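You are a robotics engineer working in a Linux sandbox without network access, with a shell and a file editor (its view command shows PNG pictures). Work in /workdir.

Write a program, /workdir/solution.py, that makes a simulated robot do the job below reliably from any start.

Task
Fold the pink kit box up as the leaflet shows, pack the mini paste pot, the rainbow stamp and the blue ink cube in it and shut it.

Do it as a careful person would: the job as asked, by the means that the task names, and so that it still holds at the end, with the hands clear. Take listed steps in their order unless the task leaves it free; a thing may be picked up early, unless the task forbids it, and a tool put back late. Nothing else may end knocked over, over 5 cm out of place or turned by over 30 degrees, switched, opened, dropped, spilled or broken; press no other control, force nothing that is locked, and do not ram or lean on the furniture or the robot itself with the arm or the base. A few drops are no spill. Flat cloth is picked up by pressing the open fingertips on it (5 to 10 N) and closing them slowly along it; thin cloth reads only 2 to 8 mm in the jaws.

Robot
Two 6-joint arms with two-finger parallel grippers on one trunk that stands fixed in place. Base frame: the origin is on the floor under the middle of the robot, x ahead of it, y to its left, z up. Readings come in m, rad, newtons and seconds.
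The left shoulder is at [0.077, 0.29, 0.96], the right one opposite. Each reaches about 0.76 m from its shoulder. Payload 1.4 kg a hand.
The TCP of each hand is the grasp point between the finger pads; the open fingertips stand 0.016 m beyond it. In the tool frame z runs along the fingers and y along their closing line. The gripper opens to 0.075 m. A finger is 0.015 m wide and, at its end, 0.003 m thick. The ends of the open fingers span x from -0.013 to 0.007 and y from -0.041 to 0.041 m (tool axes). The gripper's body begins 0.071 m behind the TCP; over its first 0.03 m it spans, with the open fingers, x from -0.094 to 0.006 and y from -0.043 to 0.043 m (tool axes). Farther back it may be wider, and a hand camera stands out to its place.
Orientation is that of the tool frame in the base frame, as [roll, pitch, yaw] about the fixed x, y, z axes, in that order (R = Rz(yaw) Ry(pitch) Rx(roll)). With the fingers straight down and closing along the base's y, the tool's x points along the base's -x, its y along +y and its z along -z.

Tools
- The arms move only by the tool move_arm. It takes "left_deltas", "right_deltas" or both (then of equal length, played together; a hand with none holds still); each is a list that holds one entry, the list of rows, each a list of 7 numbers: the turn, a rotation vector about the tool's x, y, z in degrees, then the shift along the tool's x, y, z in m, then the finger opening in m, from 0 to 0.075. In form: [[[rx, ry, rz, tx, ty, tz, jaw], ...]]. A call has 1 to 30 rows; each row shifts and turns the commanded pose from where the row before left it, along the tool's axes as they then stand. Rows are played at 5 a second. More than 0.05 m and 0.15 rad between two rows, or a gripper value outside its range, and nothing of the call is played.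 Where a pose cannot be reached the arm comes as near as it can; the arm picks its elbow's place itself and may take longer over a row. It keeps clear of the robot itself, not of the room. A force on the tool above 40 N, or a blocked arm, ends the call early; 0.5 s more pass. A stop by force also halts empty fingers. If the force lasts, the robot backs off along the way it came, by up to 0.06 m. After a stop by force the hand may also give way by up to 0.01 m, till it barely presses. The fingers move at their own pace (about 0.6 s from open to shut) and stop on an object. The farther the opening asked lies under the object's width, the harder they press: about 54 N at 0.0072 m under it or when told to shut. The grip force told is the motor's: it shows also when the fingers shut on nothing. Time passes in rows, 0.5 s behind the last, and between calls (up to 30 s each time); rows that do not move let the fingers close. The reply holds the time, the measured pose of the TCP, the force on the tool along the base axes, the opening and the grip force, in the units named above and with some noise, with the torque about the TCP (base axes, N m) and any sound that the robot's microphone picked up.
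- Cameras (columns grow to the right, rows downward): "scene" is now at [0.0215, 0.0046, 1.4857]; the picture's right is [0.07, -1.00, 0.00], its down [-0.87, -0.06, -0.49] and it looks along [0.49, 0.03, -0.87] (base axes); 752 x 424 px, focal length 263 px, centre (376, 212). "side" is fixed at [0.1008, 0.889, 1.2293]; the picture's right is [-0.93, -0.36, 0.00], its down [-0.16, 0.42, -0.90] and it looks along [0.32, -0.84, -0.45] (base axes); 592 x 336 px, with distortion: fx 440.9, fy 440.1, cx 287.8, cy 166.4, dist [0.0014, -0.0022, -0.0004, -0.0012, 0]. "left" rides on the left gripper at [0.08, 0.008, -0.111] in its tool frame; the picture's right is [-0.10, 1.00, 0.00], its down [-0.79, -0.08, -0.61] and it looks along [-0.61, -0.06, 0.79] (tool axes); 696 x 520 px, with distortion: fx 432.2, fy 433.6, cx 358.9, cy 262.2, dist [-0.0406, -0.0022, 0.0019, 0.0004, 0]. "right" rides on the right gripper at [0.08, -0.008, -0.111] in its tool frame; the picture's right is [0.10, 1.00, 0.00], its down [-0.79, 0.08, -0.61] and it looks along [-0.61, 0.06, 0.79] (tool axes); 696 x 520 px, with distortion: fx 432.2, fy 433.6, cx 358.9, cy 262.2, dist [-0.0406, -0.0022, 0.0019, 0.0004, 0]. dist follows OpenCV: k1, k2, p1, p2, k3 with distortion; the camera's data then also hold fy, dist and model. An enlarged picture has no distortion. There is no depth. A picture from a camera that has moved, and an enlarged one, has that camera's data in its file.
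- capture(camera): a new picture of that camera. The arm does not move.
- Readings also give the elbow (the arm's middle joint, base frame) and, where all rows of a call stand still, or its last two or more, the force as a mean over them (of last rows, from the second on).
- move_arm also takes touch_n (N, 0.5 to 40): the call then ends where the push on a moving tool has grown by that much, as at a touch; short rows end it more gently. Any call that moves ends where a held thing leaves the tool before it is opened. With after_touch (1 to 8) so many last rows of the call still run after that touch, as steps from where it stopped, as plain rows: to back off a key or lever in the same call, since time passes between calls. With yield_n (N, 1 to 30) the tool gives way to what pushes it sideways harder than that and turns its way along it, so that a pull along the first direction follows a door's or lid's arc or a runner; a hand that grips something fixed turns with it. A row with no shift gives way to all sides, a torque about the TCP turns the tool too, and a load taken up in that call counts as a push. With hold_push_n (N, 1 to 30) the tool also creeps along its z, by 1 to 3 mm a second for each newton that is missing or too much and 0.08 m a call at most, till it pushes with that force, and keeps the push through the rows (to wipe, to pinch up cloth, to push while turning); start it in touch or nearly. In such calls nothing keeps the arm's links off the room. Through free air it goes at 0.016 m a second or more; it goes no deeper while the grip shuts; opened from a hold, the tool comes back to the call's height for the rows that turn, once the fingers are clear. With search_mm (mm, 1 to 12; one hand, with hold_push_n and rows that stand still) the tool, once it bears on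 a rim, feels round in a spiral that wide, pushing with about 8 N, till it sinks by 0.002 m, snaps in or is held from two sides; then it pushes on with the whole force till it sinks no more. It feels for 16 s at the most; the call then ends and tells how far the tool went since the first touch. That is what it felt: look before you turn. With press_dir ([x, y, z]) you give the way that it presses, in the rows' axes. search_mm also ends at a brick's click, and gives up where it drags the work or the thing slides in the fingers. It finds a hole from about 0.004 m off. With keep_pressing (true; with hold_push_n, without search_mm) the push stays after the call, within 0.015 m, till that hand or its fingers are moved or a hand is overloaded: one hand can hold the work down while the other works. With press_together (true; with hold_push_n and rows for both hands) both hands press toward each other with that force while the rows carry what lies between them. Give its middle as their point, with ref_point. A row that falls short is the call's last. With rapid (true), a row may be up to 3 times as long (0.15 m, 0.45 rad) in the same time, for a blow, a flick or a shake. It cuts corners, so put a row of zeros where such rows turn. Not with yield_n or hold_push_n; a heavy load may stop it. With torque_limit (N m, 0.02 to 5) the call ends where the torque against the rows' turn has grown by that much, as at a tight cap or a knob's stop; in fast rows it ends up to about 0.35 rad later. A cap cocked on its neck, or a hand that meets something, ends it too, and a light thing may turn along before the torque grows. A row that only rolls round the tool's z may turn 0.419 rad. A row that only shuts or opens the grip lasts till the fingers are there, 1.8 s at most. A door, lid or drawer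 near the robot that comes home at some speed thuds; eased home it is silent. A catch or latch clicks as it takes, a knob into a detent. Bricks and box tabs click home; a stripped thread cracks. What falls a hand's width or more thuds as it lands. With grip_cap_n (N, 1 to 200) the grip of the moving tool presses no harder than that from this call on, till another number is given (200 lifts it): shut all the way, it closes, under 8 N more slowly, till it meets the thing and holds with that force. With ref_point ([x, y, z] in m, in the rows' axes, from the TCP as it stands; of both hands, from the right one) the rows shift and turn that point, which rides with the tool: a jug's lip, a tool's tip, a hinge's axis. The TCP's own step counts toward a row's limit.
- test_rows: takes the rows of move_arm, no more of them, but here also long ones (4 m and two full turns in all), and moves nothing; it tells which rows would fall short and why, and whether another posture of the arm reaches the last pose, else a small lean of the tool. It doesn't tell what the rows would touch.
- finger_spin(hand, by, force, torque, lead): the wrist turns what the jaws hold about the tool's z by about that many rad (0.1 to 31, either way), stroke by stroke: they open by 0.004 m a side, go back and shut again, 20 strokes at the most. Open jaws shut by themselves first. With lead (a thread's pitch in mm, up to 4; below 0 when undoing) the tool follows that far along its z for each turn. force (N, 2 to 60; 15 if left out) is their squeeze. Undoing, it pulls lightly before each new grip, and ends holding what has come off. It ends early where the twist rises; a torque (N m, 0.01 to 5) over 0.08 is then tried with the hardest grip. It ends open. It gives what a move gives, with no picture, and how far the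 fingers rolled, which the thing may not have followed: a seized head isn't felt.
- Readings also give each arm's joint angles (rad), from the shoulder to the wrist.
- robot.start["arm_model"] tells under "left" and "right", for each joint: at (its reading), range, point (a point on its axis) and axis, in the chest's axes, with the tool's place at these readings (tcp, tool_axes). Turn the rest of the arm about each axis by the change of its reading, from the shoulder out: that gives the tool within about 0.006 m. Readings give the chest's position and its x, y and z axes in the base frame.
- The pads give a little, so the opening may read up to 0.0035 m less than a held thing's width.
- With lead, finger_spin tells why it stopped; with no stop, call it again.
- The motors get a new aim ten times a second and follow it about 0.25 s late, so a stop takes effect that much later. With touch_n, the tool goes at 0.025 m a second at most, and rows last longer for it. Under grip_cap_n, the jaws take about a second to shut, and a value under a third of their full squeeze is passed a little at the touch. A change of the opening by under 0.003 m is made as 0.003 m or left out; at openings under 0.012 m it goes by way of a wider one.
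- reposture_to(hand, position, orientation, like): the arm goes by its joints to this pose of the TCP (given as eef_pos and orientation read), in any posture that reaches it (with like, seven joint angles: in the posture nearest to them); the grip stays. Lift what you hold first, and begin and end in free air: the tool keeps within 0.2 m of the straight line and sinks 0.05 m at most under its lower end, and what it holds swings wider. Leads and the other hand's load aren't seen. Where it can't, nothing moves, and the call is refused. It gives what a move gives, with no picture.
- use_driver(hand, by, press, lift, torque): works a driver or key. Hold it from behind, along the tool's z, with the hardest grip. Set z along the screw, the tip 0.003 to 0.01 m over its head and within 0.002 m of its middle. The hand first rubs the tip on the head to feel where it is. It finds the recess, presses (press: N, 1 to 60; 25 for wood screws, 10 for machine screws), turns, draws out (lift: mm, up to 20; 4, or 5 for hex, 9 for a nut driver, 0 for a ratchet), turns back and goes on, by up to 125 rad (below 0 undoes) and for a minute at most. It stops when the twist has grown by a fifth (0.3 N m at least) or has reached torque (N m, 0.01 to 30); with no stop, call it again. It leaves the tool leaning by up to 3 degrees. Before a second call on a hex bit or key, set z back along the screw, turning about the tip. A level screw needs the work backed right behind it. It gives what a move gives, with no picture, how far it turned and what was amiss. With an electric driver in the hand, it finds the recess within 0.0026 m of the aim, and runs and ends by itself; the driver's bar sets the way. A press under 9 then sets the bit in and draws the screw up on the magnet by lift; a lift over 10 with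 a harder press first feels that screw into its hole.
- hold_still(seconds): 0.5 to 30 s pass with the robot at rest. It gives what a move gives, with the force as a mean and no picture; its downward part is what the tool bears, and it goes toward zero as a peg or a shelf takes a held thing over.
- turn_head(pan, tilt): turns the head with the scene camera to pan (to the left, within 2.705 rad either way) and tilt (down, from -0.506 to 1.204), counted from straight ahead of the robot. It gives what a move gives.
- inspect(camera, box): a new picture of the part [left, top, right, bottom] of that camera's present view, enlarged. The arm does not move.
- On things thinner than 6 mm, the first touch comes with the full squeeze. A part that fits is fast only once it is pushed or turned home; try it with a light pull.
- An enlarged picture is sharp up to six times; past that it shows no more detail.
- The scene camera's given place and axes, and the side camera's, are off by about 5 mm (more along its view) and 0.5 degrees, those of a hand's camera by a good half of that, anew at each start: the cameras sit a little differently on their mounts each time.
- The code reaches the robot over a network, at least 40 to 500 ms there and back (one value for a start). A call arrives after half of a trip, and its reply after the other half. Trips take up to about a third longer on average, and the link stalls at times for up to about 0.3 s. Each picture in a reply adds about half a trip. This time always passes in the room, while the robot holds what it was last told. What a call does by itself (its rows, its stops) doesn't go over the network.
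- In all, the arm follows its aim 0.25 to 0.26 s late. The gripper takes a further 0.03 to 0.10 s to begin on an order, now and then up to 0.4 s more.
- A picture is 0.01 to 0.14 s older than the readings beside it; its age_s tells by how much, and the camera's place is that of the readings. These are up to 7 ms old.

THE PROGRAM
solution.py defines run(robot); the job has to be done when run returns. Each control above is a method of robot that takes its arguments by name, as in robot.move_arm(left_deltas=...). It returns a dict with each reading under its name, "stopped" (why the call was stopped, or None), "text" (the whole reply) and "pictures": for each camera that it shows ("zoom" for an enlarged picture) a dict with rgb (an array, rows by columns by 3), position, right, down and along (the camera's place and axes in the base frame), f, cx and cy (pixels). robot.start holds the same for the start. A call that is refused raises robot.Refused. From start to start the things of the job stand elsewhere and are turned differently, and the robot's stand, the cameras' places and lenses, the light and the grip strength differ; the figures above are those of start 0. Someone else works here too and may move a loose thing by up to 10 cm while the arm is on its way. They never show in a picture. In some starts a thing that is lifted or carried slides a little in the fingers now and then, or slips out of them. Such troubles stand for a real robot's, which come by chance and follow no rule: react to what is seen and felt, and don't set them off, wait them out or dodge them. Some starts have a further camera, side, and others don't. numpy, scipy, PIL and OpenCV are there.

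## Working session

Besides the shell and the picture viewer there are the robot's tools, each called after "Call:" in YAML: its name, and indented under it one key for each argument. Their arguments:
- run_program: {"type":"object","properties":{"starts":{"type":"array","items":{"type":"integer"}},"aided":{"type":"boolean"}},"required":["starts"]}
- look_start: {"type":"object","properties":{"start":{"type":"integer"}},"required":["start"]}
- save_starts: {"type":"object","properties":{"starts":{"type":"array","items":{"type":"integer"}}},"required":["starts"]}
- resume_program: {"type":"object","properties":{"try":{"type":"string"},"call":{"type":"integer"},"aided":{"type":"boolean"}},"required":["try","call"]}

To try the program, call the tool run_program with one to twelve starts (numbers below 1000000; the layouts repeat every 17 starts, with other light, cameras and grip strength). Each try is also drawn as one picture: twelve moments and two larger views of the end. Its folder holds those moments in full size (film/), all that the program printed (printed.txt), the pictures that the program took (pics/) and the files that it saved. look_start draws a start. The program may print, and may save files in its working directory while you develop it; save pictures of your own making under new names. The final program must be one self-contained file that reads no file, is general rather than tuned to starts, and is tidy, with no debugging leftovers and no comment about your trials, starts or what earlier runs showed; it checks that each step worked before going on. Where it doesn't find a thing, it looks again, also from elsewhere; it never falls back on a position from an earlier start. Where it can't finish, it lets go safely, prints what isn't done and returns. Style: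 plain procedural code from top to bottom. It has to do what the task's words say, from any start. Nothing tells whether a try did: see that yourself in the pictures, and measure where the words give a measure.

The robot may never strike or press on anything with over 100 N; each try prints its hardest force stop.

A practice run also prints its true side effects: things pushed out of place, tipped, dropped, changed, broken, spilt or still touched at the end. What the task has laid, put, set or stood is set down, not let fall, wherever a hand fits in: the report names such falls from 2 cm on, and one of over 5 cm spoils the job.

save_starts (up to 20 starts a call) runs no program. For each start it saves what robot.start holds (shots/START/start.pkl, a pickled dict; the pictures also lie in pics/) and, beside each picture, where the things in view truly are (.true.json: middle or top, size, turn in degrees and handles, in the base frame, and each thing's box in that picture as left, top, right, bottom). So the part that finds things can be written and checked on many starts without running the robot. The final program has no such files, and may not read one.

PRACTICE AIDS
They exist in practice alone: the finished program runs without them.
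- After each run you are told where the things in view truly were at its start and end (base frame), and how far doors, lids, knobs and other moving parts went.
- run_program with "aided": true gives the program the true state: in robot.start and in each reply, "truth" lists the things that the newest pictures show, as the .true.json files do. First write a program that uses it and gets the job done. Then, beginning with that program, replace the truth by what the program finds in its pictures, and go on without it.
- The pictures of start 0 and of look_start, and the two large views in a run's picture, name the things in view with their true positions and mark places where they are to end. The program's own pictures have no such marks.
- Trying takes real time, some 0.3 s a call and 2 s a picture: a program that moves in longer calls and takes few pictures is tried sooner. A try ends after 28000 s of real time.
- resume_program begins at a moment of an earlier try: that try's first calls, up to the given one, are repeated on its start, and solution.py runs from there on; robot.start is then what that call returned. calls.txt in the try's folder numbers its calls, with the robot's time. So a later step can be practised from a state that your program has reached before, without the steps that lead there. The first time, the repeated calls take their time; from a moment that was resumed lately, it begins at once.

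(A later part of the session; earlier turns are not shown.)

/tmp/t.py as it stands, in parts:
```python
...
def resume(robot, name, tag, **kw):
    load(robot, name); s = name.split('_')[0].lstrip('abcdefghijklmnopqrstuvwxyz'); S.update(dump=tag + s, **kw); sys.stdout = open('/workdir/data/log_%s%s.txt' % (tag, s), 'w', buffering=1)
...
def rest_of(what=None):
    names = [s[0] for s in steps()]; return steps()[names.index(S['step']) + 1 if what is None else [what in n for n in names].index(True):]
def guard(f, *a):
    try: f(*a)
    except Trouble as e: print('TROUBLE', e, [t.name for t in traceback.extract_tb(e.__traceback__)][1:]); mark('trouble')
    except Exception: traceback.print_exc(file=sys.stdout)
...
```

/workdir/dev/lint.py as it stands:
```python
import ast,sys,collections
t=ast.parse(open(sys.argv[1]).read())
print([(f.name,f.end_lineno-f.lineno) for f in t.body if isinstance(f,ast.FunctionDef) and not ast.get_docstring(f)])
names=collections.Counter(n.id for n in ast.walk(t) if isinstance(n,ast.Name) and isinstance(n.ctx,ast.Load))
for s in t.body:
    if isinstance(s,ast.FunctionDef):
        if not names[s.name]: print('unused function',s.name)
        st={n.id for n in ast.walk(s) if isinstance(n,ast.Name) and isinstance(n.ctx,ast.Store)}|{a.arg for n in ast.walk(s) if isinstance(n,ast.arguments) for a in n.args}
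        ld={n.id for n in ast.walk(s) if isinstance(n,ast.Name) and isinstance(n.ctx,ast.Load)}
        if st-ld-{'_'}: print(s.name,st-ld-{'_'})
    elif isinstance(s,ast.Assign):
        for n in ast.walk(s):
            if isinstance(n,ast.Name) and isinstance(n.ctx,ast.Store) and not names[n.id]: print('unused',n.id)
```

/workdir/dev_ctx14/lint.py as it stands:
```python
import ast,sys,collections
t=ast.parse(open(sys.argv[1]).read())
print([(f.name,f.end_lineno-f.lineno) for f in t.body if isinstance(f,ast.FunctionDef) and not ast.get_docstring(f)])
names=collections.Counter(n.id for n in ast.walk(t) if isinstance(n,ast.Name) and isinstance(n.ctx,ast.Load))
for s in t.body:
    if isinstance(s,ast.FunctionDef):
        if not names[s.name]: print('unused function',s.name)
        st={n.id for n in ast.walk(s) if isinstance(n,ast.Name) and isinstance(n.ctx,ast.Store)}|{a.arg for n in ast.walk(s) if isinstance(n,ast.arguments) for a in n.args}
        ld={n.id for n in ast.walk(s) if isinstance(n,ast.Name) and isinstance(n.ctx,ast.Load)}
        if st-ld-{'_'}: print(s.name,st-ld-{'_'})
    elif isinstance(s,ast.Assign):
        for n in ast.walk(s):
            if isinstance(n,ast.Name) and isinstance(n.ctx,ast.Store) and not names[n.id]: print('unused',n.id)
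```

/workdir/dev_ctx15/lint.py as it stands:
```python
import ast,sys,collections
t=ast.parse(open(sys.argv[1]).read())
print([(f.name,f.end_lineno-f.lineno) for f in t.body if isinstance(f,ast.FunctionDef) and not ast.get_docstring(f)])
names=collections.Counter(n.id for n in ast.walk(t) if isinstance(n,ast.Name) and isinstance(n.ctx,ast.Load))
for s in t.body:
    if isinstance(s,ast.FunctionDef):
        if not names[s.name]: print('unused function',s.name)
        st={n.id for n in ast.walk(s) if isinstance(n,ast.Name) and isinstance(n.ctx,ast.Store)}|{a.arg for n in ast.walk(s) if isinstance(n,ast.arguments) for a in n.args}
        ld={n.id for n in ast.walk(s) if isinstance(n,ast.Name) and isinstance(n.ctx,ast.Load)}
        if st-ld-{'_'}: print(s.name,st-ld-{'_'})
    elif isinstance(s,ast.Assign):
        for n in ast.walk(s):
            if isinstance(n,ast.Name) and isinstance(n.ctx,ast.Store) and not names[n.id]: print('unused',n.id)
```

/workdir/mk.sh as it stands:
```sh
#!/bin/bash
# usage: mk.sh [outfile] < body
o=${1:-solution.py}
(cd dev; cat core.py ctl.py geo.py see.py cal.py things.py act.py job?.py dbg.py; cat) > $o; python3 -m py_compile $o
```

```bash
cd /workdir; cat dev/dbg.py | head -70; cat dev/job2.py
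```

```text
import sys, time, pickle, copy, traceback; sys.path.insert(0, "/workdir/dev")
np.set_printoptions(precision=4, suppress=True, linewidth=200)
short = lambda n: ''.join(w[0] for w in n.split()) if n != 'flap' else 'flap'
def note(*a):
    if S.get('verbose', 1): print(*[round(float(x), 3) if isinstance(x, (float, np.floating)) else x for x in a])
def logcall(control, reply):
    S['calls'] = S.get('calls', 0) + 1
    if control in ('capture', 'inspect'):
        S.setdefault('pics', []).append(dict(next(iter(reply['pictures'].values())))); S.setdefault('truths', []).extend(reply.get('truth') or [])
    for l in reply['text'].split('\n'):
        if 'heard' in l: print('HEARD', S['calls'], l)
    if reply['stopped']: print('STOP', S['calls'], reply['stopped'])
def from_truth(t):
    t = {a['name'].replace('pink kit box ', '').replace('lid flap', 'flap'): a for a in t}; ang = {n: t[n]['now'] for n in PANELS if n in t and 'now' in t[n]}; out = {}
    if 'pink kit box' in t:
        b = t['pink kit box']; B0 = poses(turns(Z, b['yaw']), np.array(b['centre']) - 0.001 * Z); flat = b['tilt'] == 0 and b['centre'][2] < 0.7395
        if flat: B0[2, 3] = 0.738
        ns = [n for n in PANELS if n in t and 'pivot' in t[n]]; mk = lambda x: B0 @ nudge(x * [1 - flat, 1 - flat, 1, 1, 1, 1 - flat])
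        def res(x):
            F = frames(mk(x), {**S['ang'], **ang}); out = list(tf(mk(x), [0, 0, CARD / 2]) - b['centre'])
            for n in ns:
                d = tf(inv(F[PANELS[n][0]]), t[n]['pivot']) - np.r_[PANELS[n][1], CARD / 2]; c = np.cross(np.r_[PANELS[n][2], 0], Z)
                out += list(d - c * (d @ c) * ('ear' in n or 'wing' in n))
            return np.r_[out, x * 1e-3]
        out['B'] = mk(least_squares(res, np.zeros(6)).x)
    if 'black project board' in t: b = t['black project board']; out['board'] = poses(turns(Z, b['yaw'] + 90), np.r_[b['centre'][:2], 0.738])
    for n in SIZES:
        if n in t: out[n] = poses(turns(Z, t[n]['yaw']), np.array(t[n]['centre']) - SIZES[n][2] / 2 * Z)
    return ang, {k: S.get('gauge', np.eye(4)) @ M for k, M in out.items()}
def errors(ang, M, prior, seen=SIZES):
    out = []; bad = []; tot = lambda A, n: A[n] + A.get('wall top', S['ang']['wall top']) * (n == 'inner wall')
    if 'B' in M:
        D = inv(M['B']) @ S['B']; d, r = apart(M['B'], S['B']); p = apart(M['B'], prior['B']); out.append('B %.0f/%.1f>%.0f/%.1f' % (1e3 * p[0], p[1], 1e3 * d, r))
        if d > 0.004 or r > 3: bad.append('B'); out.append('%s%s' % ((D[:3, 3] * 1e3).round().astype(int).tolist(), np.degrees(rv(D)).round().astype(int).tolist()))
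    for n in ang:
        e = abs(tot(S['ang'], n) - tot(ang, n))
        if n != 'wall top' and e > 3: out.append('%s %.0f>%.0f(%.0f)' % (short(n), tot(prior['ang'], n), tot(S['ang'], n), tot(ang, n))); bad += [n] * bool(e > 7)
    for n in SIZES:
        if n in M:
            c = [0, 0, SIZES[n][2] / 2]; d = np.linalg.norm(tf(S['things'][n], c) - tf(M[n], c)) if n in S['things'] else 1
            if d > 0.004: out.append('%s %.0f%s' % (n.split()[-1], 1e3 * d, '' if n in seen else '?')); bad += [n] * bool(d > 0.008 and n in seen)
    return ' '.join(out), bad
def snapshot():
    s = {k: v for k, v in S.items() if k not in ('robot', 'pics', 'truths', 'scene', 'r')}; s['r'] = {k: v for k, v in S['r'].items() if k not in ('pictures', 'truth')}
    if 'scene' in S: s['scene'] = {**S['scene'], 'rgb': S['scene']['rgb'].shape}
    return copy.deepcopy(s)
def restore(s, robot=None):
    S.clear(); S.update(copy.deepcopy(s), robot=robot); S.setdefault('again', 0); S.setdefault('dazzled', set()); S.setdefault('lie', dict.fromkeys(SIZES, 0)); S.setdefault('lost', set()); S.setdefault('aloft', set()); S.setdefault('carrying', False); S['scene']['rgb'] = np.zeros(S['scene']['rgb'], np.uint8)
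real_look = look
def look(*hands):
    if S.get('fake'): return list(SIZES)
    prior = snapshot(); S['pics'] = []; S['truths'] = []; seen = real_look(*hands); who = [t.name for t in traceback.extract_stack()][-4:-1]
    ang, M = from_truth(S['truths'])
    if 'gauge' not in S and 'B' in M: M = {k: S['B'] @ inv(M['B']) @ v for k, v in M.items()}
    text, bad = errors(ang, M, prior, seen); print('LOOK', S['calls'], ''.join(h[0] for h in hands), 'H' * len(S['held']), text, 'BAD' * bool(bad))
    if S.get('dump'):
        for p in S['pics']: p['png'] = cv2.imencode('.png', p.pop('rgb'))[1]
        pickle.dump(dict(pics=S['pics'], prior=prior, ang=ang, M=M, hands=hands, who=who), open('/workdir/data/%s_%04d.pkl' % (S['dump'], S['calls']), 'wb'))
    if S.get('crutch'):
        for n in bad:
            if n == 'B': S['B'] = M[n]
            elif n in SIZES: S['things'][n] = M[n]
            else: S['ang'].update({k: ang[k] for k in ([n, 'wall top'] if n == 'inner wall' else [n]) if k in ang})
    return seen
def mark(what):
    if S.get('fake') or S.get('marked') == S['calls']: return
    S['marked'] = S['calls']; S['step'] = what; print('OK', what, S['calls'], ' '.join('%s=%.0f' % (short(n), a) for n, a in S['ang'].items() if abs(a) > 2), '%.0fs' % (time.time() - S.get('t0', 0)))
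    pickle.dump(snapshot(), open('/workdir/state/%s_%d.pkl' % (S.get('dump'), S['calls']), 'wb'))
def load(robot, name):
    restore(pickle.load(open('/workdir/state/%s.pkl' % name, 'rb')), robot); S['t0'] = time.time();  S.setdefault('seen', dict(S['ang']))
# ---- the loose things --------------------------------------------------------------------
def thing_grips(name):
    """Grips from above in a thing's own frame, how far askew each may be set on, their cost, the width between the fingers and the opening."""
    lie = S['lie'][name]; plain = is_round(name, lie); size = np.abs(LIES[name][lie][0][:3, :3]) @ SIZES[name]
    turn, lean, askew = grid(np.arange(0, 360, 15 if plain else 90), np.r_[-53, -50, np.arange(-48, 49, 6), 50, 53], [0] if plain else [-20, -10, 0, 10, 20])
    width = np.where(turn % 180, *size[:2]); place = S['things'][name][:3, 3]; height = 0.013 + max(0, S['board'][2, 3] - place[2]) * (on_board(place) > -0.05); R = turns(Z, turn) @ turns(Y, lean) @ DOWN
    G = poses(R, height * Z - 0.012 * R[:, :, 2] * [1, 1, 0] * (np.abs(lean)[:, None] > 45), [-0.001, 0, 0.008])
    return G, poses(turns(Z, askew), 0 * G[:, :3, 3]), np.abs(lean) / 20 + np.abs(askew) / 12 + 50 * np.maximum(0, width - 0.035), width, width + 0.024 + 0.0004 * np.abs(askew)
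def shift_plan(name, spots, cost, high):
    """The best way to pick a thing up, lift it so high and set it on one of the spots: score, hand, poses for both ends, width and opening, and its new place."""
    grips, askew, price, width, jaw = thing_grips(name); near = cloud([name]); G = level(S['things'][name], 0.012 * Z) @ askew @ grips; found = (np.inf,)
    G = np.stack([moved(backed(G, 0.02), (high - 0.015) * Z), backed(G, 0.045), G], 1)
    for h in H:
        ok = np.flatnonzero(room(h, G).min(1) > 0.07); ok = ok[np.argsort(price[ok])[:80]]; scores = price[ok] + np.array([best(h, G[i:i + 1], jaw[i], 0, near, 0.002, [])[1] for i in ok])
        for first, i in sorted(zip(scores, ok))[:14]:
            if first >= found[0]: break
            P = spots @ grips[i]; P = np.stack([moved(P, high * Z), P], 1); j, score = best(h, P, width[i] + 0.014, cost, near, 0.004, [], 20)
            if first + score < found[0]: found = (first + score, h, G[i], P[j], width[i], min(0.075, jaw[i]), spots[j])
    return found
def low_way(h, name, start, G, high):
    """The poses on which a hand takes a thing toward G close over the board, for as long as that way is free; then the pose, so `high`, from which it goes on."""
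    A = aim(h); centre = tf(inv(A), S['things'][name][:3, 3]); up = 0.012 + max(0, (S['board'] - S['things'][name])[2, 3]); near = cloud([name]); around = gap(h), near, rival_of(h)
    way = np.array([between(moved(A, up * Z), moved(G, 0.012 * Z), t) for t in np.linspace(0, 1, 16)]); tops = moved(way, (high - 0.012) * Z); Q = postures(h, way)
    free = (room(h, way) > 0.07) & (np.abs(np.diff(Q, axis=0, prepend=Q[:1])).max(1) < 0.5) & (clearance(h, Q, *around) > 0.004)
    free &= nearest(tf(way, centre)[:, :2], near[near[:, 2] > S['board'][2, 3] + 0.004, :2]) > 0.045
    ends = np.flatnonzero(np.cumprod(free) & (room(h, tops) > 0.07) & (clearance(h, postures(h, tops), *around) > 0.004)); note('low', ends[-1:])
    return [*way[:ends[-1] + 1], tops[ends[-1]]] if len(ends) else [start]
def bring(h, way, above, G):
    """Carry what a hand holds along a way and through `above`, and lower it to G."""
    line(**{h: way}, step=0.015); travel(h, above); line(**{h: moved(G, 0.008 * Z)}, step=0.015); settle(h, 0.002); line(**{h: moved(G, -0.002 * Z)}, step=0.004); rep(h, 'put')
def shift_thing(name, spots, cost, high, worst=np.inf):
    """Pick a thing up and set it on one of the spots, or back where it was if that fails; says whether there was a good enough way to."""
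    for _ in range(4):
        score, *plan = shift_plan(name, spots, cost, high); was, lie = S['things'][name], S['lie'][name]
        if score >= worst: return False
        h, G, P, width, jaw, spot = plan; note('move', name, lie, h, score, np.degrees(np.arccos(-G[2, 2, 2])), spot[:2, 3].round(2))
        rest(other(h)); travel(h, G[1], jaw); look_again(name, h, 1); G = level(S['things'][name], 0.012 * Z) @ inv(level(was, 0.012 * Z)) @ G
        if (np.array(apart(was, S['things'][name])) < [0.008, 15]).all() and (lie == S['lie'][name] or S['again'] > 2): break
    else: raise Trouble('the %s does not stay where it was seen' % name)
    line(**{h: backed(G[2], 0.028)}); settle(h, 0.0015); line(**{h: G[2]}, step=0.007); settle(h, 0.002); grip(h, 0, 15); rep(h, 'grip')
    if gap(h) < 0.012 or abs(gap(h) - width - 0.002) > 0.009 + 0.003 * S['again']: lose(name); raise Trouble('the %s is not well in the grip' % name)
    way = low_way(h, name, G[0], P[1], high); was = S['things'].pop(name); S['aloft'].add(name); S['carrying'] = True
    if not attempt(bring, h, way, *P):
        spot, P = was, G[::2]
        if gap(h) > 0.012: attempt(bring, h, [moved(aim(h), 0.01 * Z)], *P)
    S['carrying'] = False; S['things'][name] = spot
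    if gap(h) < 0.012: S['things'][name] = moved(was, (here(h) - was)[:3, 3] * [1, 1, 0]); lose(name); raise Trouble('the %s has slipped out of the fingers' % name)
    grip(h, min(0.075, gap(h) + 0.014), 200); S['aloft'].discard(name); line(**{h: P[0]}, step=0.015)
    return True
def in_way(name, zone):
    return nearest(S['things'][name][:2, 3], zone) < 0.04
def others(name):
    return [M[:2, 3] for n, M in S['things'].items() if n != name]
def set_aside(name, zone):
    """Move a thing to a handy place on the board, away from the points `zone`."""
    spots = resting(*grid(np.arange(-0.135, 0.136, 0.015), np.arange(-0.375, 0.1, 0.015), np.arange(0, 360, 30))); P = spots[:, :2, 3]
    free, away = nearest(P, zone), nearest(P, others(name)); k = (free > 0.05) & (away > 0.06); far = nearest(P, [S['arm'][h]['point'][0, :2] for h in H])
    if not shift_thing(name, spots[k], 25 * np.maximum(0, [0.09 - free, 0.09 - away, far - 0.42]).sum(0)[k], 0.055): raise Trouble('no hand finds a way to move the ' + name)
def inside(name):
    return name not in S['missing'] and np.abs(tf(inv(S['B']), S['things'][name][:3, 3]))[:2].max() < 0.075
def packed(name):
    """Whether a thing is seen in the tray and was set down there by hand."""
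    return inside(name) and name not in S['aloft']
def pack():
    """Put the next thing into the tray, or first bring it nearer if no hand can do that in one go; one that has fallen in is set down anew."""
    name = min((name for name in SIZES if not packed(name)), key=lambda name: not inside(name))
    x, y, yaw = grid([-0.033, 0.033], [-0.028, 0.036], np.arange(0, 360, 15)); spots = S['B'] @ poses(turns(Z, yaw), np.c_[x, y, 0 * x + CARD])
    away = nearest(spots[:, :2, 3], others(name)); cost = np.abs((yaw + 45) % 90 - 45) / 60 + np.where(away > 0.052, 0, np.inf)
    if shift_thing(name, spots, cost, 0.085, 8 if inside(name) else 4.5 + S['again']): return
    if inside(name): S['aloft'].discard(name)
    else: set_aside(name, cloud(SIZES)[:-1, :2])
def find_missing():
    """Go over the board with the hand cameras until all things have been seen."""
    for u, v in ((-0.09, -0.24), (-0.09, -0.35), (0.09, -0.35), (0.09, -0.24), (0, -0.08), (0, 0.1), (0, 0.3)):
        h = 'right' if v < 0 else 'left'
        if S['missing']: rest(other(h)); attempt(view, h, tf(S['board'], [u, v, 0]))
    if S['missing']: raise Trouble('the %s is nowhere to be seen' % ' and the '.join(S['missing']))
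```

```bash
cd /workdir; ./mk.sh <<'E'
def run(robot):
    resume(robot,'m2_598','n'); guard(do_job, rest_of())
E
ls runs | tail -8; ls state | grep m2_
```

```text
074_start3062
074_start3067
075_start3067
076_start3067
077_start3067
078_start1032
079_start1036
080_start3067
m2_155.pkl
m2_186.pkl
m2_205.pkl
m2_234.pkl
m2_264.pkl
m2_290.pkl
m2_315.pkl
m2_374.pkl
m2_394.pkl
m2_428.pkl
m2_466.pkl
m2_504.pkl
m2_539.pkl
m2_598.pkl
m2_62.pkl
m2_650.pkl
```

Call:
resume_program:
  try: "074_start3062"
  call: 598
  aided: true

```text
start 3062: the program ran to its end; ended at 1478 s after 50 calls; force stops 0; side effects: none; picture: runs/081_start3062/film.png
truly, at the start (base frame, m): pink kit box middle [0.35, 0.104, 0.739], turned 47.0 degrees; mini paste pot middle [0.586, 0.061, 0.752], turned -40.0 degrees; pink kit box inside top [0.349, 0.105, 0.74], turned 47.0 degrees; rainbow stamp middle [0.41, -0.118, 0.749], turned 60.0 degrees; blue ink cube middle [0.599, -0.055, 0.748], turned 25.0 degrees; pink kit box left front ear middle [0.359, -0.05, 0.739], turned to -0.0 degrees (shut 90.0, open 0.0); black project board middle [0.345, 0.115, 0.734], turned -43.0 degrees; pink kit box back wall middle [0.268, 0.179, 0.739], turned to -0.0 degrees (shut 90.0, open 0.0); pink kit box left side middle [0.277, 0.025, 0.739], turned to -0.0 degrees (shut 90.0, open 0.0); pink kit box left back ear middle [0.196, 0.1, 0.739], turned to 0.0 degrees (shut 90.0, open 0.0); pink kit box right side middle [0.422, 0.183, 0.739], turned to -0.0 degrees (shut 90.0, open 0.0); pink kit box right back ear middle [0.341, 0.257, 0.739], turned to 0.0 degrees (shut 90.0, open 0.0); pink kit box front wall middle [0.431, 0.029, 0.739], turned to -0.0 degrees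 (shut 90.0, open 0.0); pink kit box wall top middle [0.452, 0.01, 0.739], turned to -0.0 degrees (shut 90.0, open 0.0); pink kit box inner wall middle [0.472, -0.009, 0.739], turned to -0.0 degrees (shut 90.0, open 0.0); pink kit box lid middle [0.19, 0.251, 0.739], turned to 0.0 degrees (shut 90.0, open 0.0)
truly, at the end (base frame, m): pink kit box middle [0.38, 0.032, 0.739], turned 6.0 degrees; mini paste pot middle [0.412, 0.01, 0.754], turned 8.0 degrees; pink kit box inside top [0.379, 0.033, 0.74], turned 6.0 degrees; rainbow stamp middle [0.35, 0.001, 0.751], turned 6.0 degrees; blue ink cube middle [0.409, 0.078, 0.75], turned 93.0 degrees; shut green tin middle [0.164, 0.624, 0.74], turned -40.0 degrees; pink kit box wall top middle [0.388, -0.05, 0.791], turned to 82.3 degrees (shut 90.0, open 0.0); pink kit box left front ear middle [0.336, -0.055, 0.765], turned to 89.6 degrees (shut 90.0, open 0.0); pink kit box front wall middle [0.388, -0.053, 0.765], turned to 89.5 degrees (shut 90.0, open 0.0); pink kit box inner wall middle [0.388, -0.048, 0.766], turned to 96.8 degrees (shut 90.0, open 0.0); pink kit box lid flap middle [0.387, -0.044, 0.763], turned to 86.3 degrees (shut 90.0, open 0.0); pink kit box right front ear middle [0.44, -0.045, 0.765], turned to 89.6 degrees (shut 90.0, open 0.0); pink kit box left side middle [0.299, 0.024, 0.765], turned to 89.7 degrees (shut 90.0, open 0.0); pink kit box left lid wing middle [0.303, 0.026, 0.767], turned to 92.5 degrees (shut 90.0, open 0.0); pink kit box lid middle [0.379, 0.037, 0.788], turned to 93.7 degrees (shut 90.0, open 0.0); box leaflet middle [0.586, 0.327, 0.863], turned -45.0 degrees
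truly, parts that move: pink kit box left front ear turns from 90 (shut) to 0 (open) degrees: -0 at the start, -6.4 to 156.8 on the way, 89.6 at the end; pink kit box back wall turns from 90 (shut) to 0 (open) degrees: -0 at the start, -3.3 to 90.5 on the way, 90.5 at the end; pink kit box left side turns from 90 (shut) to 0 (open) degrees: -0 at the start, -0 to 143.1 on the way, 89.7 at the end; pink kit box left back ear turns from 90 (shut) to 0 (open) degrees: 0 at the start, -6.4 to 151.9 on the way, 90 at the end; pink kit box right side turns from 90 (shut) to 0 (open) degrees: -0 at the start, -0 to 144.3 on the way, 89.5 at the end; pink kit box right back ear turns from 90 (shut) to 0 (open) degrees: 0 at the start, -8 to 172 on the way, 98.3 at the end; pink kit box front wall turns from 90 (shut) to 0 (open) degrees: -0 at the start, -0 to 90.6 on the way, 89.5 at the end; pink kit box wall top turns from 90 (shut) to 0 (open) degrees: -0 at the start, -0 to 92.6 on the way, 82.3 at the end
```

```bash
cd /workdir; cat runs/081_start3062/printed.txt | cut -c1-220; sed -n 70,109p dev/dbg.py
```

```text
    restore(pickle.load(open('/workdir/state/%s.pkl' % name, 'rb')), robot); S['t0'] = time.time();  S.setdefault('seen', dict(S['ang']))
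def resume(robot, name, tag, **kw):
    load(robot, name); s = name.split('_')[0].lstrip('abcdefghijklmnopqrstuvwxyz'); S.update(dump=tag + s, **kw); sys.stdout = open('/workdir/data/log_%s%s.txt' % (tag, s), 'w', buffering=1)
def angles(*cameras):
    S['truths'] = []
    for c in cameras or ['scene']: call('capture', camera=c)
    ang, M = from_truth(S['truths']); S['pics'] = []; d, r = apart(M['B'], S['B']) if 'B' in M else (0, 0)
    return ' '.join('%s=%.0f' % (short(n), a) for n, a in ang.items() if abs(a) > 2 and short(n) in S.get('show', short(n)).split()) + ' B %.0f/%.0f' % (1e3 * d, r)
def rep(h, tag=''):
    if not S.get('fake'): print(' ', tag, S['calls'], *(miss(h) * 1e3).round(0).astype(int), 'g%.1f' % (1e3 * gap(h)), angles() if tag in S.get('reps', []) else '')
def which(robot):
    import shots
    p = np.array([a for a in robot.start['truth'] if a['name'] == 'pink kit box'][0]['centre'])
    return int(np.argmin([np.linalg.norm(p - shots.truth(s)['pink kit box']['centre']) for s in range(17)]))
class Fake:
    def __init__(self, s):
        import shots; self.start = shots.start(s)
def fake(s):
    global send, settle, dwell, anchor
    import shots
    def send(cmds, **kw):
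        for h, c in cmds.items():
            a = S['arm'][h]; a['cmd'], a['jaw'] = c[-1]; a['q'] = a['aim']; S['r'][h + '_finger_gap'] = max(0.036 if kw.get('grip_cap_n') == 15 or S['carrying'] else 0.002, a['jaw'])
        S['rows'] = S.get('rows', 0) + len(c)
    settle = anchor = lambda *a, **k: None; dwell = lambda s: S.update(heard='click')
    if isinstance(s, str): load(None, s)
    else:
        S.clear(); setup(Fake(s)); S['ang'] = dict(FLAT); M = from_truth(shots.truth(s).values())[1]; S.update(B=M['B'], board=M['board'], missing=set())
        S['things'] = {n: resting(*tf(inv(S['board']), M[n][:3, 3])[:2, None], np.degrees(rv(inv(S['board']) @ M[n])[2:]))[0] for n in SIZES}
    S['fake'] = 1
def rest_of(what=None):
    names = [s[0] for s in steps()]; return steps()[names.index(S['step']) + 1 if what is None else [what in n for n in names].index(True):]
def guard(f, *a):
    try: f(*a)
    except Trouble as e: print('TROUBLE', e, [t.name for t in traceback.extract_tb(e.__traceback__)][1:]); mark('trouble')
    except Exception: traceback.print_exc(file=sys.stdout)
def begin(robot, tag, **kw):
    setup(robot); s = which(robot); sys.stdout = open('/workdir/data/log_%s%d.txt' % (tag, s), 'w', buffering=1); S.update(calls=0, dump='%s%d' % (tag, s), t0=time.time(), **kw)
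    find_blank(); calibrate(); S['truths'] = []; scene_view(cloud()[:-1]); M = from_truth(robot.start['truth'] + S['truths'])[1]; S['gauge'] = S['B'] @ inv(M['B']); D = inv(S['gauge'] @ M['board']) @ S['board']
    print('gauge', (1e3 * (S['B'] - M['B'])[:3, 3]).round(1), 'board', (1e3 * D[:3, 3]).round(1), np.degrees(rv(D)[2]).round(2), *[np.degrees(a['error'][:6]).round(1) for a in S['arm'].values()]); mark('calibrated')
```

```bash
cd /workdir; cat data/log_n2.txt | cut -c1-220; python3 dev/tidy.py solution.py; python3 dev/lint.py solution.py; wc solution.py; cp solution.py keep/final_v3.py
```

```text
== shut the lid
lid 3.303
hold the tray right 0.00
LOOK 602 r  B 2/0.0>1/0.1 flap 64>64(61) stamp 5 
  held 607 0 0 0 g5.6 
LOOK 612 l H B 2/0.0>3/0.1 pot 5 
  rise 615 -3 -2 -1 g0.0 
  fall 620 -3 -4 0 g0.0 
  fall 621 -4 -4 -1 g0.0 
  fall 622 -1 -3 1 g0.0 
LOOK 624 r  B 4/0.1>2/0.1 bw 90>95(90) l 62>56(62) llw 90>84(92) pot 5? BAD
tuck the flap in right 0.97
LOOK 628 r  B 0/0.1>0/0.1 l 56>55(62) llw 84>84(92) pot 5? BAD
  flap 631 3 -2 0 g0.0 
  flap 632 1 -1 -2 g0.0 
  flap 633 1 2 -1 g0.0 
  end 634 0 4 0 g0.0 
  in 636 -10 11 -17 g0.0 
  pressed 639 -13 12 -6 g0.0 
LOOK 648 lr  B 1/0.1>2/0.1 llw 84>86(92) pot 9? 
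OK shut the lid 648 fw=90 wt=90 iw=90 bw=86 l=91 flap=88 ls=90 lfe=90 lbe=85 llw=86 rs=90 rfe=90 rbe=99 rlw=92 129s
2906 lines
[('unit', 1), ('moved', 1), ('fk', 1), ('other', 1), ('read_pose', 1), ('dwell', 1), ('gap', 1), ('lifted', 1), ('is_round', 1), ('camera_pose', 2), ('hand_view', 1), ('posture', 1), ('resting_now', 1), ('unpin', 2), ('in_way', 1), ('others', 1), ('inside', 1)]
unused function run
  2906  18021 126251 solution.py
```

Call:
run_program:
  starts: [3070,3071,3072,3073,3074,3075,3076,3077,3078,3079]
  aided: false

```text
start 3070: the program ran to its end; ended at 1366 s after 706 calls; force stops 0; side effects: none; picture: runs/082_start3070/film.png
truly, at the start (base frame, m): pink kit box middle [0.334, 0.187, 0.739], turned 41.0 degrees; mini paste pot middle [0.543, 0.072, 0.752], turned 113.0 degrees; pink kit box inside top [0.333, 0.188, 0.74], turned 41.0 degrees; rainbow stamp middle [0.428, -0.127, 0.748], turned -180.0 degrees; blue ink cube middle [0.587, -0.085, 0.748], turned 172.0 degrees; pink kit box back wall middle [0.261, 0.271, 0.739], turned to -0.0 degrees (shut 90.0, open 0.0); pink kit box right back ear middle [0.343, 0.34, 0.739], turned to 0.0 degrees (shut 90.0, open 0.0); pink kit box right side middle [0.415, 0.257, 0.739], turned to -0.0 degrees (shut 90.0, open 0.0); black project board middle [0.388, 0.151, 0.734], turned -45.0 degrees; pink kit box left back ear middle [0.181, 0.201, 0.739], turned to 0.0 degrees (shut 90.0, open 0.0); pink kit box left side middle [0.253, 0.117, 0.739], turned to -0.0 degrees (shut 90.0, open 0.0); pink kit box lid middle [0.192, 0.352, 0.739], turned to 0.0 degrees (shut 90.0, open 0.0); pink kit box front wall middle [0.406, 0.104, 0.739], turned to -0.0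 degrees (shut 90.0, open 0.0); pink kit box right lid wing middle [0.263, 0.419, 0.739], turned to 0.0 degrees (shut 90.0, open 0.0); pink kit box right front ear middle [0.487, 0.173, 0.739], turned to -0.0 degrees (shut 90.0, open 0.0); pink kit box wall top middle [0.425, 0.082, 0.739], turned to 0.0 degrees (shut 90.0, open 0.0)
truly, at the end (base frame, m): pink kit box middle [0.383, 0.029, 0.739], turned 5.0 degrees; mini paste pot middle [0.347, -0.004, 0.754], turned 73.0 degrees; pink kit box inside top [0.383, 0.03, 0.74], turned 5.0 degrees; rainbow stamp middle [0.403, 0.067, 0.751], turned -174.0 degrees; blue ink cube middle [0.414, 0.002, 0.75], turned -85.0 degrees; pink kit box wall top middle [0.391, -0.053, 0.791], turned to 87.3 degrees (shut 90.0, open 0.0); pink kit box left front ear middle [0.339, -0.058, 0.765], turned to 89.6 degrees (shut 90.0, open 0.0); pink kit box front wall middle [0.391, -0.055, 0.765], turned to 89.5 degrees (shut 90.0, open 0.0); pink kit box inner wall middle [0.39, -0.05, 0.766], turned to 91.9 degrees (shut 90.0, open 0.0); pink kit box lid flap middle [0.39, -0.047, 0.763], turned to 86.1 degrees (shut 90.0, open 0.0); shut purple tin middle [0.085, 0.622, 0.74], turned -33.0 degrees; pink kit box right front ear middle [0.442, -0.048, 0.765], turned to 89.6 degrees (shut 90.0, open 0.0); shut green tin middle [0.164, 0.694, 0.74], turned -40.0 degrees; pink kit box left side middle [0.302, 0.022, 0.765], turned to 90.0 degrees (shut 90.0, open 0.0); pink kit box left lid wing middle [0.307, 0.024, 0.767], turned to 93.0 degrees (shut 90.0, open 0.0); pink kit box lid middle [0.383, 0.034, 0.788], turned to 93.8 degrees (shut 90.0, open 0.0)
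truly, parts that move: pink kit box back wall turns from 90 (shut) to 0 (open) degrees: -0 at the start, -0.8 to 90.6 on the way, 87.9 at the end; pink kit box right back ear turns from 90 (shut) to 0 (open) degrees: 0 at the start, -7.6 to 172 on the way, 96.8 at the end; pink kit box right side turns from 90 (shut) to 0 (open) degrees: -0 at the start, -0 to 144.2 on the way, 89.5 at the end; pink kit box left back ear turns from 90 (shut) to 0 (open) degrees: 0 at the start, -7 to 172 on the way, 101.8 at the end; pink kit box left side turns from 90 (shut) to 0 (open) degrees: -0 at the start, -0 to 143.7 on the way, 90 at the end; pink kit box lid turns from 90 (shut) to 0 (open) degrees: 0 at the start, -2.1 to 93.8 on the way, 93.8 at the end; pink kit box front wall turns from 90 (shut) to 0 (open) degrees: -0 at the start, -0 to 90.7 on the way, 89.5 at the end; pink kit box right lid wing turns from 90 (shut) to 0 (open) degrees: 0 at the start, 0 to 160.3 on the way, 92.6 at the end

start 3071: the program ran to its end; ended at 1372 s after 731 calls; force stops 0; side effects: none; picture: runs/082_start3071/film.png
truly, at the start (base frame, m): pink kit box middle [0.469, 0.011, 0.739], turned 2.0 degrees; mini paste pot middle [0.448, -0.245, 0.752], turned -18.0 degrees; pink kit box inside top [0.469, 0.012, 0.74], turned 2.0 degrees; rainbow stamp middle [0.382, -0.318, 0.749], turned 5.0 degrees; blue ink cube middle [0.657, -0.296, 0.746], turned 145.0 degrees; pink kit box left side middle [0.362, 0.007, 0.739], turned to -0.0 degrees (shut 90.0, open 0.0); pink kit box left back ear middle [0.359, 0.117, 0.739], turned to 0.0 degrees (shut 90.0, open 0.0); pink kit box left front ear middle [0.367, -0.104, 0.739], turned to -0.0 degrees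 (shut 90.0, open 0.0); pink kit box inner wall middle [0.476, -0.156, 0.739], turned to 0.0 degrees (shut 90.0, open 0.0); black project board middle [0.474, 0.023, 0.734], turned -88.0 degrees; pink kit box wall top middle [0.475, -0.128, 0.739], turned to -0.0 degrees (shut 90.0, open 0.0); pink kit box back wall middle [0.465, 0.122, 0.739], turned to -0.0 degrees (shut 90.0, open 0.0); pink kit box front wall middle [0.474, -0.099, 0.739], turned to -0.0 degrees (shut 90.0, open 0.0); pink kit box left lid wing middle [0.363, 0.229, 0.739], turned to 0.0 degrees (shut 90.0, open 0.0); red ribbon reel middle [0.6, -0.47, 0.739], turned -90.0 degrees; pink kit box lid middle [0.461, 0.229, 0.739], turned to 0.0 degrees (shut 90.0, open 0.0)
truly, at the end (base frame, m): pink kit box middle [0.378, 0.032, 0.739], turned 5.0 degrees; mini paste pot middle [0.337, 0.069, 0.754], turned -97.0 degrees; pink kit box inside top [0.378, 0.033, 0.74], turned 5.0 degrees; rainbow stamp middle [0.352, 0.002, 0.751], turned 5.0 degrees; blue ink cube middle [0.415, 0.016, 0.75], turned -89.0 degrees; pink kit box wall top middle [0.385, -0.05, 0.791], turned to 83.4 degrees (shut 90.0, open 0.0); pink kit box left front ear middle [0.333, -0.055, 0.765], turned to 89.6 degrees (shut 90.0, open 0.0); pink kit box front wall middle [0.385, -0.053, 0.765], turned to 89.5 degrees (shut 90.0, open 0.0); pink kit box inner wall middle [0.385, -0.047, 0.766], turned to 95.7 degrees (shut 90.0, open 0.0); pink kit box lid flap middle [0.384, -0.044, 0.763], turned to 86.7 degrees (shut 90.0, open 0.0); pink kit box right front ear middle [0.437, -0.046, 0.765], turned to 89.6 degrees (shut 90.0, open 0.0); pink kit box left side middle [0.297, 0.025, 0.765], turned to 90.0 degrees (shut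 90.0, open 0.0); pink kit box left lid wing middle [0.301, 0.027, 0.767], turned to 92.9 degrees (shut 90.0, open 0.0); pink kit box lid middle [0.377, 0.037, 0.788], turned to 93.4 degrees (shut 90.0, open 0.0); pink kit box left back ear middle [0.318, 0.109, 0.765], turned to 89.5 degrees (shut 90.0, open 0.0); pink kit box back wall middle [0.37, 0.117, 0.765], turned to 88.8 degrees (shut 90.0, open 0.0)
truly, parts that move: pink kit box left side turns from 90 (shut) to 0 (open) degrees: -0 at the start, -0 to 144.8 on the way, 90 at the end; pink kit box left back ear turns from 90 (shut) to 0 (open) degrees: 0 at the start, -8.8 to 152.2 on the way, 89.5 at the end; pink kit box left front ear turns from 90 (shut) to 0 (open) degrees: -0 at the start, -8.4 to 158.7 on the way, 89.6 at the end; pink kit box inner wall turns from 90 (shut) to 0 (open) degrees: 0 at the start, 0 to 106 on the way, 95.7 at the end; pink kit box wall top turns from 90 (shut) to 0 (open) degrees: -0 at the start, -0 to 91.1 on the way, 83.4 at the end; pink kit box back wall turns from 90 (shut) to 0 (open) degrees: -0 at the start, -0.6 to 90.5 on the way, 88.8 at the end; pink kit box front wall turns from 90 (shut) to 0 (open) degrees: -0 at the start, -0 to 91 on the way, 89.5 at the end; pink kit box left lid wing turns from 90 (shut) to 0 (open) degrees: 0 at the start, 0 to 159.2 on the way, 92.9 at the end
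Trouble: right hand out of reach, approached as far as the arm can: row 11 (row 11: the arm would meet the other arm; short by 0.006 m and 0.017 rad)

start 3072: the program ran to its end; ended at 1732 s after 845 calls; force stops 0; side effects: none; picture: runs/082_start3072/film.png
truly, at the start (base frame, m): pink kit box middle [0.413, 0.103, 0.739], turned 1.0 degrees; mini paste pot middle [0.65, -0.176, 0.748], turned -10.0 degrees; pink kit box inside top [0.413, 0.104, 0.74], turned 1.0 degrees; rainbow stamp middle [0.574, -0.135, 0.749], turned 14.0 degrees; blue ink cube middle [0.323, -0.214, 0.748], turned -120.0 degrees; pink kit box left side middle [0.306, 0.1, 0.739], turned to -0.0 degrees (shut 90.0, open 0.0); pink kit box left front ear middle [0.309, -0.011, 0.739], turned to -0.0 degrees (shut 90.0, open 0.0); pink kit box left back ear middle [0.303, 0.21, 0.739], turned to 0.0 degrees (shut 90.0, open 0.0); pink kit box front wall middle [0.415, -0.008, 0.739], turned to -0.0 degrees (shut 90.0, open 0.0); pink kit box back wall middle [0.41, 0.214, 0.739], turned to -0.0 degrees (shut 90.0, open 0.0); black project board middle [0.471, 0.091, 0.734], turned -89.0 degrees; pink kit box wall top middle [0.416, -0.036, 0.739], turned to -0.0 degrees (shut 90.0, open 0.0); pink kit box inner wall middle [0.417, -0.064, 0.739], turned to 0.0 degrees (shut 90.0, open 0.0); pink kit box right side middle [0.52, 0.106, 0.739], turned to -0.0 degrees (shut 90.0, open 0.0); pink kit box left lid wing middle [0.309, 0.322, 0.739], turned to 0.0 degrees (shut 90.0, open 0.0); pink kit box right front ear middle [0.522, -0.006, 0.739], turned to -0.0 degrees (shut 90.0, open 0.0)
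truly, at the end (base frame, m): pink kit box middle [0.41, 0.053, 0.739], turned 24.0 degrees; mini paste pot middle [0.65, -0.176, 0.748], turned -10.0 degrees; pink kit box inside top [0.409, 0.054, 0.74], turned 24.0 degrees; rainbow stamp middle [0.449, -0.28, 0.749], turned -29.0 degrees; blue ink cube middle [0.323, -0.214, 0.748], turned -120.0 degrees; pink kit box lid flap middle [0.278, 0.345, 0.739], turned to 0.5 degrees (shut 90.0, open 0.0); pink kit box left front ear middle [0.371, -0.087, 0.762], turned to -0.0 degrees (shut 90.0, open 0.0); pink kit box lid middle [0.321, 0.251, 0.739], turned to 0.1 degrees (shut 90.0, open 0.0); pink kit box right lid wing middle [0.408, 0.295, 0.739], turned to 1.4 degrees (shut 90.0, open 0.0); pink kit box left lid wing middle [0.23, 0.214, 0.739], turned to -0.0 degrees (shut 90.0, open 0.0); pink kit box inner wall middle [0.478, -0.1, 0.74], turned to 0.0 degrees (shut 90.0, open 0.0); pink kit box wall top middle [0.467, -0.074, 0.739], turned to 0.0 degrees (shut 90.0, open 0.0); pink kit box front wall middle [0.455, -0.048, 0.739], turned to 0.5 degrees (shut 90.0, open 0.0); pink kit box left side middle [0.325, 0.014, 0.762], turned to 61.9 degrees (shut 90.0, open 0.0); pink kit box back wall middle [0.364, 0.154, 0.739], turned to -0.2 degrees (shut 90.0, open 0.0); pink kit box left back ear middle [0.28, 0.115, 0.762], turned to 0.0 degrees (shut 90.0, open 0.0)
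truly, parts that move: pink kit box left side turns from 90 (shut) to 0 (open) degrees: -0 at the start, -0 to 126.4 on the way, 61.9 at the end; pink kit box left front ear turns from 90 (shut) to 0 (open) degrees: -0 at the start, -0 to -0 on the way, -0 at the end; pink kit box left back ear turns from 90 (shut) to 0 (open) degrees: 0 at the start, 0 to 0 on the way, 0 at the end; pink kit box front wall turns from 90 (shut) to 0 (open) degrees: -0 at the start, -0 to 0.7 on the way, 0.5 at the end; pink kit box back wall turns from 90 (shut) to 0 (open) degrees: -0 at the start, -2.7 to 14.9 on the way, -0.2 at the end; pink kit box wall top turns from 90 (shut) to 0 (open) degrees: -0 at the start, -0 to -0 on the way, 0 at the end; pink kit box inner wall turns from 90 (shut) to 0 (open) degrees: 0 at the start, 0 to 0 on the way, 0 at the end; pink kit box right side turns from 90 (shut) to 0 (open) degrees: -0 at the start, -0 to 43.2 on the way, 17.5 at the end
Trouble: right hand out of reach, approached as far as the arm can: row 20 (row 20: the arm would meet the other arm; short by 0.005 m and 0.0 rad)
Trouble: right hand out of reach, approached as far as the arm can: row 13 (row 13: the arm would meet the robot's body; short by 0.005 m and 0.017 rad)
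Trouble: right hand out of reach, approached as far as the arm can: row 1 (row 1: the arm would meet the robot's body; short by 0.009 m and 0.017 rad)
Trouble: could not give both sides their first bend
Not done: give both sides their first bend; fold the right side; fold the left side; fold the right front ear; fold the right back ear; fold the left front ear; fold the left back ear; roll and lock the front wall; set the right back ear square; set the left back ear square; fold the right lid wing; fold the left lid wing; fold the flap; pack the pot, the stamp and the cube; shut the lid

start 3073: the program ran to its end; ended at 1507 s after 718 calls; force stops 0; side effects: none; picture: runs/082_start3073/film.png
truly, at the start (base frame, m): pink kit box middle [0.353, 0.19, 0.739], turned 44.0 degrees; mini paste pot middle [0.584, -0.044, 0.752], turned -1.0 degrees; pink kit box inside top [0.352, 0.191, 0.74], turned 44.0 degrees; rainbow stamp middle [0.49, -0.004, 0.749], turned 138.0 degrees; blue ink cube middle [0.39, -0.069, 0.748], turned -17.0 degrees; black project board middle [0.349, 0.202, 0.734], turned -46.0 degrees; pink kit box front wall middle [0.43, 0.11, 0.739], turned to -0.0 degrees (shut 90.0, open 0.0); pink kit box left side middle [0.276, 0.116, 0.739], turned to -0.0 degrees (shut 90.0, open 0.0); pink kit box right side middle [0.43, 0.264, 0.739], turned to -0.0 degrees (shut 90.0, open 0.0); pink kit box wall top middle [0.449, 0.09, 0.739], turned to -0.0 degrees (shut 90.0, open 0.0); pink kit box back wall middle [0.276, 0.27, 0.739], turned to -0.0 degrees (shut 90.0, open 0.0); pink kit box left front ear middle [0.353, 0.036, 0.739], turned to -0.0 degrees (shut 90.0, open 0.0); pink kit box right front ear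 middle [0.507, 0.184, 0.739], turned to -0.0 degrees (shut 90.0, open 0.0); pink kit box inner wall middle [0.469, 0.07, 0.739], turned to -0.0 degrees (shut 90.0, open 0.0); pink kit box left back ear middle [0.2, 0.195, 0.739], turned to 0.0 degrees (shut 90.0, open 0.0); pink kit box right back ear middle [0.354, 0.343, 0.739], turned to 0.0 degrees (shut 90.0, open 0.0)
truly, at the end (base frame, m): pink kit box middle [0.386, 0.032, 0.739], turned 6.0 degrees; mini paste pot middle [0.417, 0.007, 0.754], turned -38.0 degrees; pink kit box inside top [0.385, 0.033, 0.74], turned 6.0 degrees; rainbow stamp middle [0.353, 0.0, 0.751], turned -174.0 degrees; blue ink cube middle [0.355, 0.065, 0.75], turned 96.0 degrees; pink kit box wall top middle [0.394, -0.05, 0.791], turned to 88.1 degrees (shut 90.0, open 0.0); pink kit box left front ear middle [0.342, -0.055, 0.765], turned to 89.6 degrees (shut 90.0, open 0.0); pink kit box front wall middle [0.394, -0.052, 0.765], turned to 89.5 degrees (shut 90.0, open 0.0); pink kit box inner wall middle [0.394, -0.047, 0.766], turned to 91.1 degrees (shut 90.0, open 0.0); shut purple tin middle [0.085, 0.622, 0.74], turned -33.0 degrees; pink kit box lid flap middle [0.393, -0.044, 0.763], turned to 86.1 degrees (shut 90.0, open 0.0); black project board middle [0.349, 0.201, 0.734], turned -46.0 degrees; pink kit box right front ear middle [0.446, -0.044, 0.765], turned to 89.6 degrees (shut 90.0, open 0.0); shut green tin middle [0.164, 0.694, 0.74], turned -40.0 degrees; pink kit box left side middle [0.305, 0.024, 0.765], turned to 89.8 degrees (shut 90.0, open 0.0); pink kit box left lid wing middle [0.309, 0.026, 0.767], turned to 93.3 degrees (shut 90.0, open 0.0)
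truly, parts that move: pink kit box front wall turns from 90 (shut) to 0 (open) degrees: -0 at the start, -0 to 90.7 on the way, 89.5 at the end; pink kit box left side turns from 90 (shut) to 0 (open) degrees: -0 at the start, -0 to 143.9 on the way, 89.8 at the end; pink kit box right side turns from 90 (shut) to 0 (open) degrees: -0 at the start, -0 to 144.6 on the way, 89.5 at the end; pink kit box wall top turns from 90 (shut) to 0 (open) degrees: -0 at the start, -0 to 99.5 on the way, 88.1 at the end; pink kit box back wall turns from 90 (shut) to 0 (open) degrees: -0 at the start, -4 to 90.5 on the way, 90.5 at the end; pink kit box left front ear turns from 90 (shut) to 0 (open) degrees: -0 at the start, -6.8 to 162.9 on the way, 89.6 at the end; pink kit box right front ear turns from 90 (shut) to 0 (open) degrees: -0 at the start, -7.3 to 149.7 on the way, 89.6 at the end; pink kit box inner wall turns from 90 (shut) to 0 (open) degrees: -0 at the start, -0 to 103.5 on the way, 91.1 at the end

start 3074: the program ran to its end; ended at 1299 s after 643 calls; force stops 0; side effects: none; picture: runs/082_start3074/film.png
truly, at the start (base frame, m): pink kit box middle [0.305, 0.149, 0.739], turned 47.0 degrees; mini paste pot middle [0.38, -0.117, 0.752], turned 37.0 degrees; pink kit box inside top [0.304, 0.15, 0.74], turned 47.0 degrees; rainbow stamp middle [0.571, -0.079, 0.749], turned -131.0 degrees; blue ink cube middle [0.611, 0.099, 0.746], turned 66.0 degrees; pink kit box left front ear middle [0.313, -0.005, 0.739], turned to -0.0 degrees (shut 90.0, open 0.0); pink kit box inner wall middle [0.427, 0.035, 0.739], turned to 0.0 degrees (shut 90.0, open 0.0); pink kit box wall top middle [0.407, 0.054, 0.739], turned to -0.0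 degrees (shut 90.0, open 0.0); pink kit box front wall middle [0.386, 0.074, 0.739], turned to -0.0 degrees (shut 90.0, open 0.0); pink kit box left side middle [0.232, 0.071, 0.739], turned to -0.0 degrees (shut 90.0, open 0.0); black project board middle [0.3, 0.161, 0.734], turned -43.0 degrees; pink kit box back wall middle [0.224, 0.225, 0.739], turned to -0.0 degrees (shut 90.0, open 0.0); pink kit box right side middle [0.378, 0.228, 0.739], turned to -0.0 degrees (shut 90.0, open 0.0); pink kit box right back ear middle [0.298, 0.303, 0.739], turned to 0.0 degrees (shut 90.0, open 0.0); pink kit box left back ear middle [0.152, 0.147, 0.739], turned to 0.0 degrees (shut 90.0, open 0.0); pink kit box lid middle [0.146, 0.298, 0.739], turned to 0.0 degrees (shut 90.0, open 0.0)
truly, at the end (base frame, m): pink kit box middle [0.381, 0.026, 0.739], turned 5.0 degrees; mini paste pot middle [0.343, 0.056, 0.754], turned -93.0 degrees; pink kit box inside top [0.381, 0.027, 0.74], turned 5.0 degrees; rainbow stamp middle [0.351, -0.004, 0.751], turned -85.0 degrees; blue ink cube middle [0.415, 0.063, 0.75], turned 96.0 degrees; pink kit box wall top middle [0.389, -0.057, 0.791], turned to 88.1 degrees (shut 90.0, open 0.0); pink kit box left front ear middle [0.337, -0.061, 0.765], turned to 89.6 degrees (shut 90.0, open 0.0); pink kit box front wall middle [0.389, -0.059, 0.765], turned to 89.5 degrees (shut 90.0, open 0.0); pink kit box inner wall middle [0.388, -0.054, 0.766], turned to 91.1 degrees (shut 90.0, open 0.0); pink kit box lid flap middle [0.388, -0.05, 0.763], turned to 85.9 degrees (shut 90.0, open 0.0); box leaflet middle [0.55, 0.417, 0.863], turned -54.0 degrees; pink kit box right front ear middle [0.44, -0.052, 0.765], turned to 89.6 degrees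 (shut 90.0, open 0.0); black project board middle [0.3, 0.161, 0.734], turned -43.0 degrees; pink kit box left side middle [0.301, 0.018, 0.765], turned to 89.7 degrees (shut 90.0, open 0.0); pink kit box left lid wing middle [0.305, 0.021, 0.767], turned to 92.8 degrees (shut 90.0, open 0.0); shut purple tin middle [0.014, 0.622, 0.74], turned -33.0 degrees
truly, parts that move: pink kit box left front ear turns from 90 (shut) to 0 (open) degrees: -0 at the start, -6.4 to 154.4 on the way, 89.6 at the end; pink kit box inner wall turns from 90 (shut) to 0 (open) degrees: 0 at the start, 0 to 102.3 on the way, 91.1 at the end; pink kit box wall top turns from 90 (shut) to 0 (open) degrees: -0 at the start, -0 to 99.1 on the way, 88.1 at the end; pink kit box front wall turns from 90 (shut) to 0 (open) degrees: -0 at the start, -0 to 90.7 on the way, 89.5 at the end; pink kit box left side turns from 90 (shut) to 0 (open) degrees: -0 at the start, -0 to 143.6 on the way, 89.7 at the end; pink kit box back wall turns from 90 (shut) to 0 (open) degrees: -0 at the start, -8.4 to 90.5 on the way, 90.5 at the end; pink kit box right side turns from 90 (shut) to 0 (open) degrees: -0 at the start, -0 to 143.9 on the way, 89.5 at the end; pink kit box right back ear turns from 90 (shut) to 0 (open) degrees: 0 at the start, -7.3 to 156.3 on the way, 90 at the end

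start 3075: the program ran to its end; ended at 1428 s after 635 calls; force stops 0; side effects: none; picture: runs/082_start3075/film.png
truly, at the start (base frame, m): pink kit box middle [0.423, 0.161, 0.739], turned -2.0 degrees; mini paste pot middle [0.526, -0.204, 0.752], turned -79.0 degrees; pink kit box inside top [0.423, 0.162, 0.74], turned -2.0 degrees; rainbow stamp middle [0.582, -0.141, 0.747], turned 49.0 degrees; blue ink cube middle [0.287, -0.193, 0.748], turned -24.0 degrees; pink kit box left side middle [0.316, 0.166, 0.739], turned to -0.0 degrees (shut 90.0, open 0.0); pink kit box left front ear middle [0.311, 0.054, 0.739], turned to -0.0 degrees (shut 90.0, open 0.0); black project board middle [0.428, 0.172, 0.734], turned -92.0 degrees; pink kit box front wall middle [0.418, 0.05, 0.739], turned to -0.0 degrees (shut 90.0, open 0.0); pink kit box left back ear middle [0.321, 0.275, 0.739], turned to 0.0 degrees (shut 90.0, open 0.0); pink kit box wall top middle [0.417, 0.022, 0.739], turned to -0.0 degrees (shut 90.0, open 0.0); pink kit box inner wall middle [0.415, -0.006, 0.739], turned to -0.0 degrees (shut 90.0, open 0.0); pink kit box back wall middle [0.427, 0.272, 0.739], turned to -0.0 degrees (shut 90.0, open 0.0); pink kit box right side middle [0.53, 0.156, 0.739], turned to -0.0 degrees (shut 90.0, open 0.0); pink kit box right front ear middle [0.525, 0.045, 0.739], turned to -0.0 degrees (shut 90.0, open 0.0); pink kit box left lid wing middle [0.334, 0.386, 0.739], turned to 0.0 degrees (shut 90.0, open 0.0)
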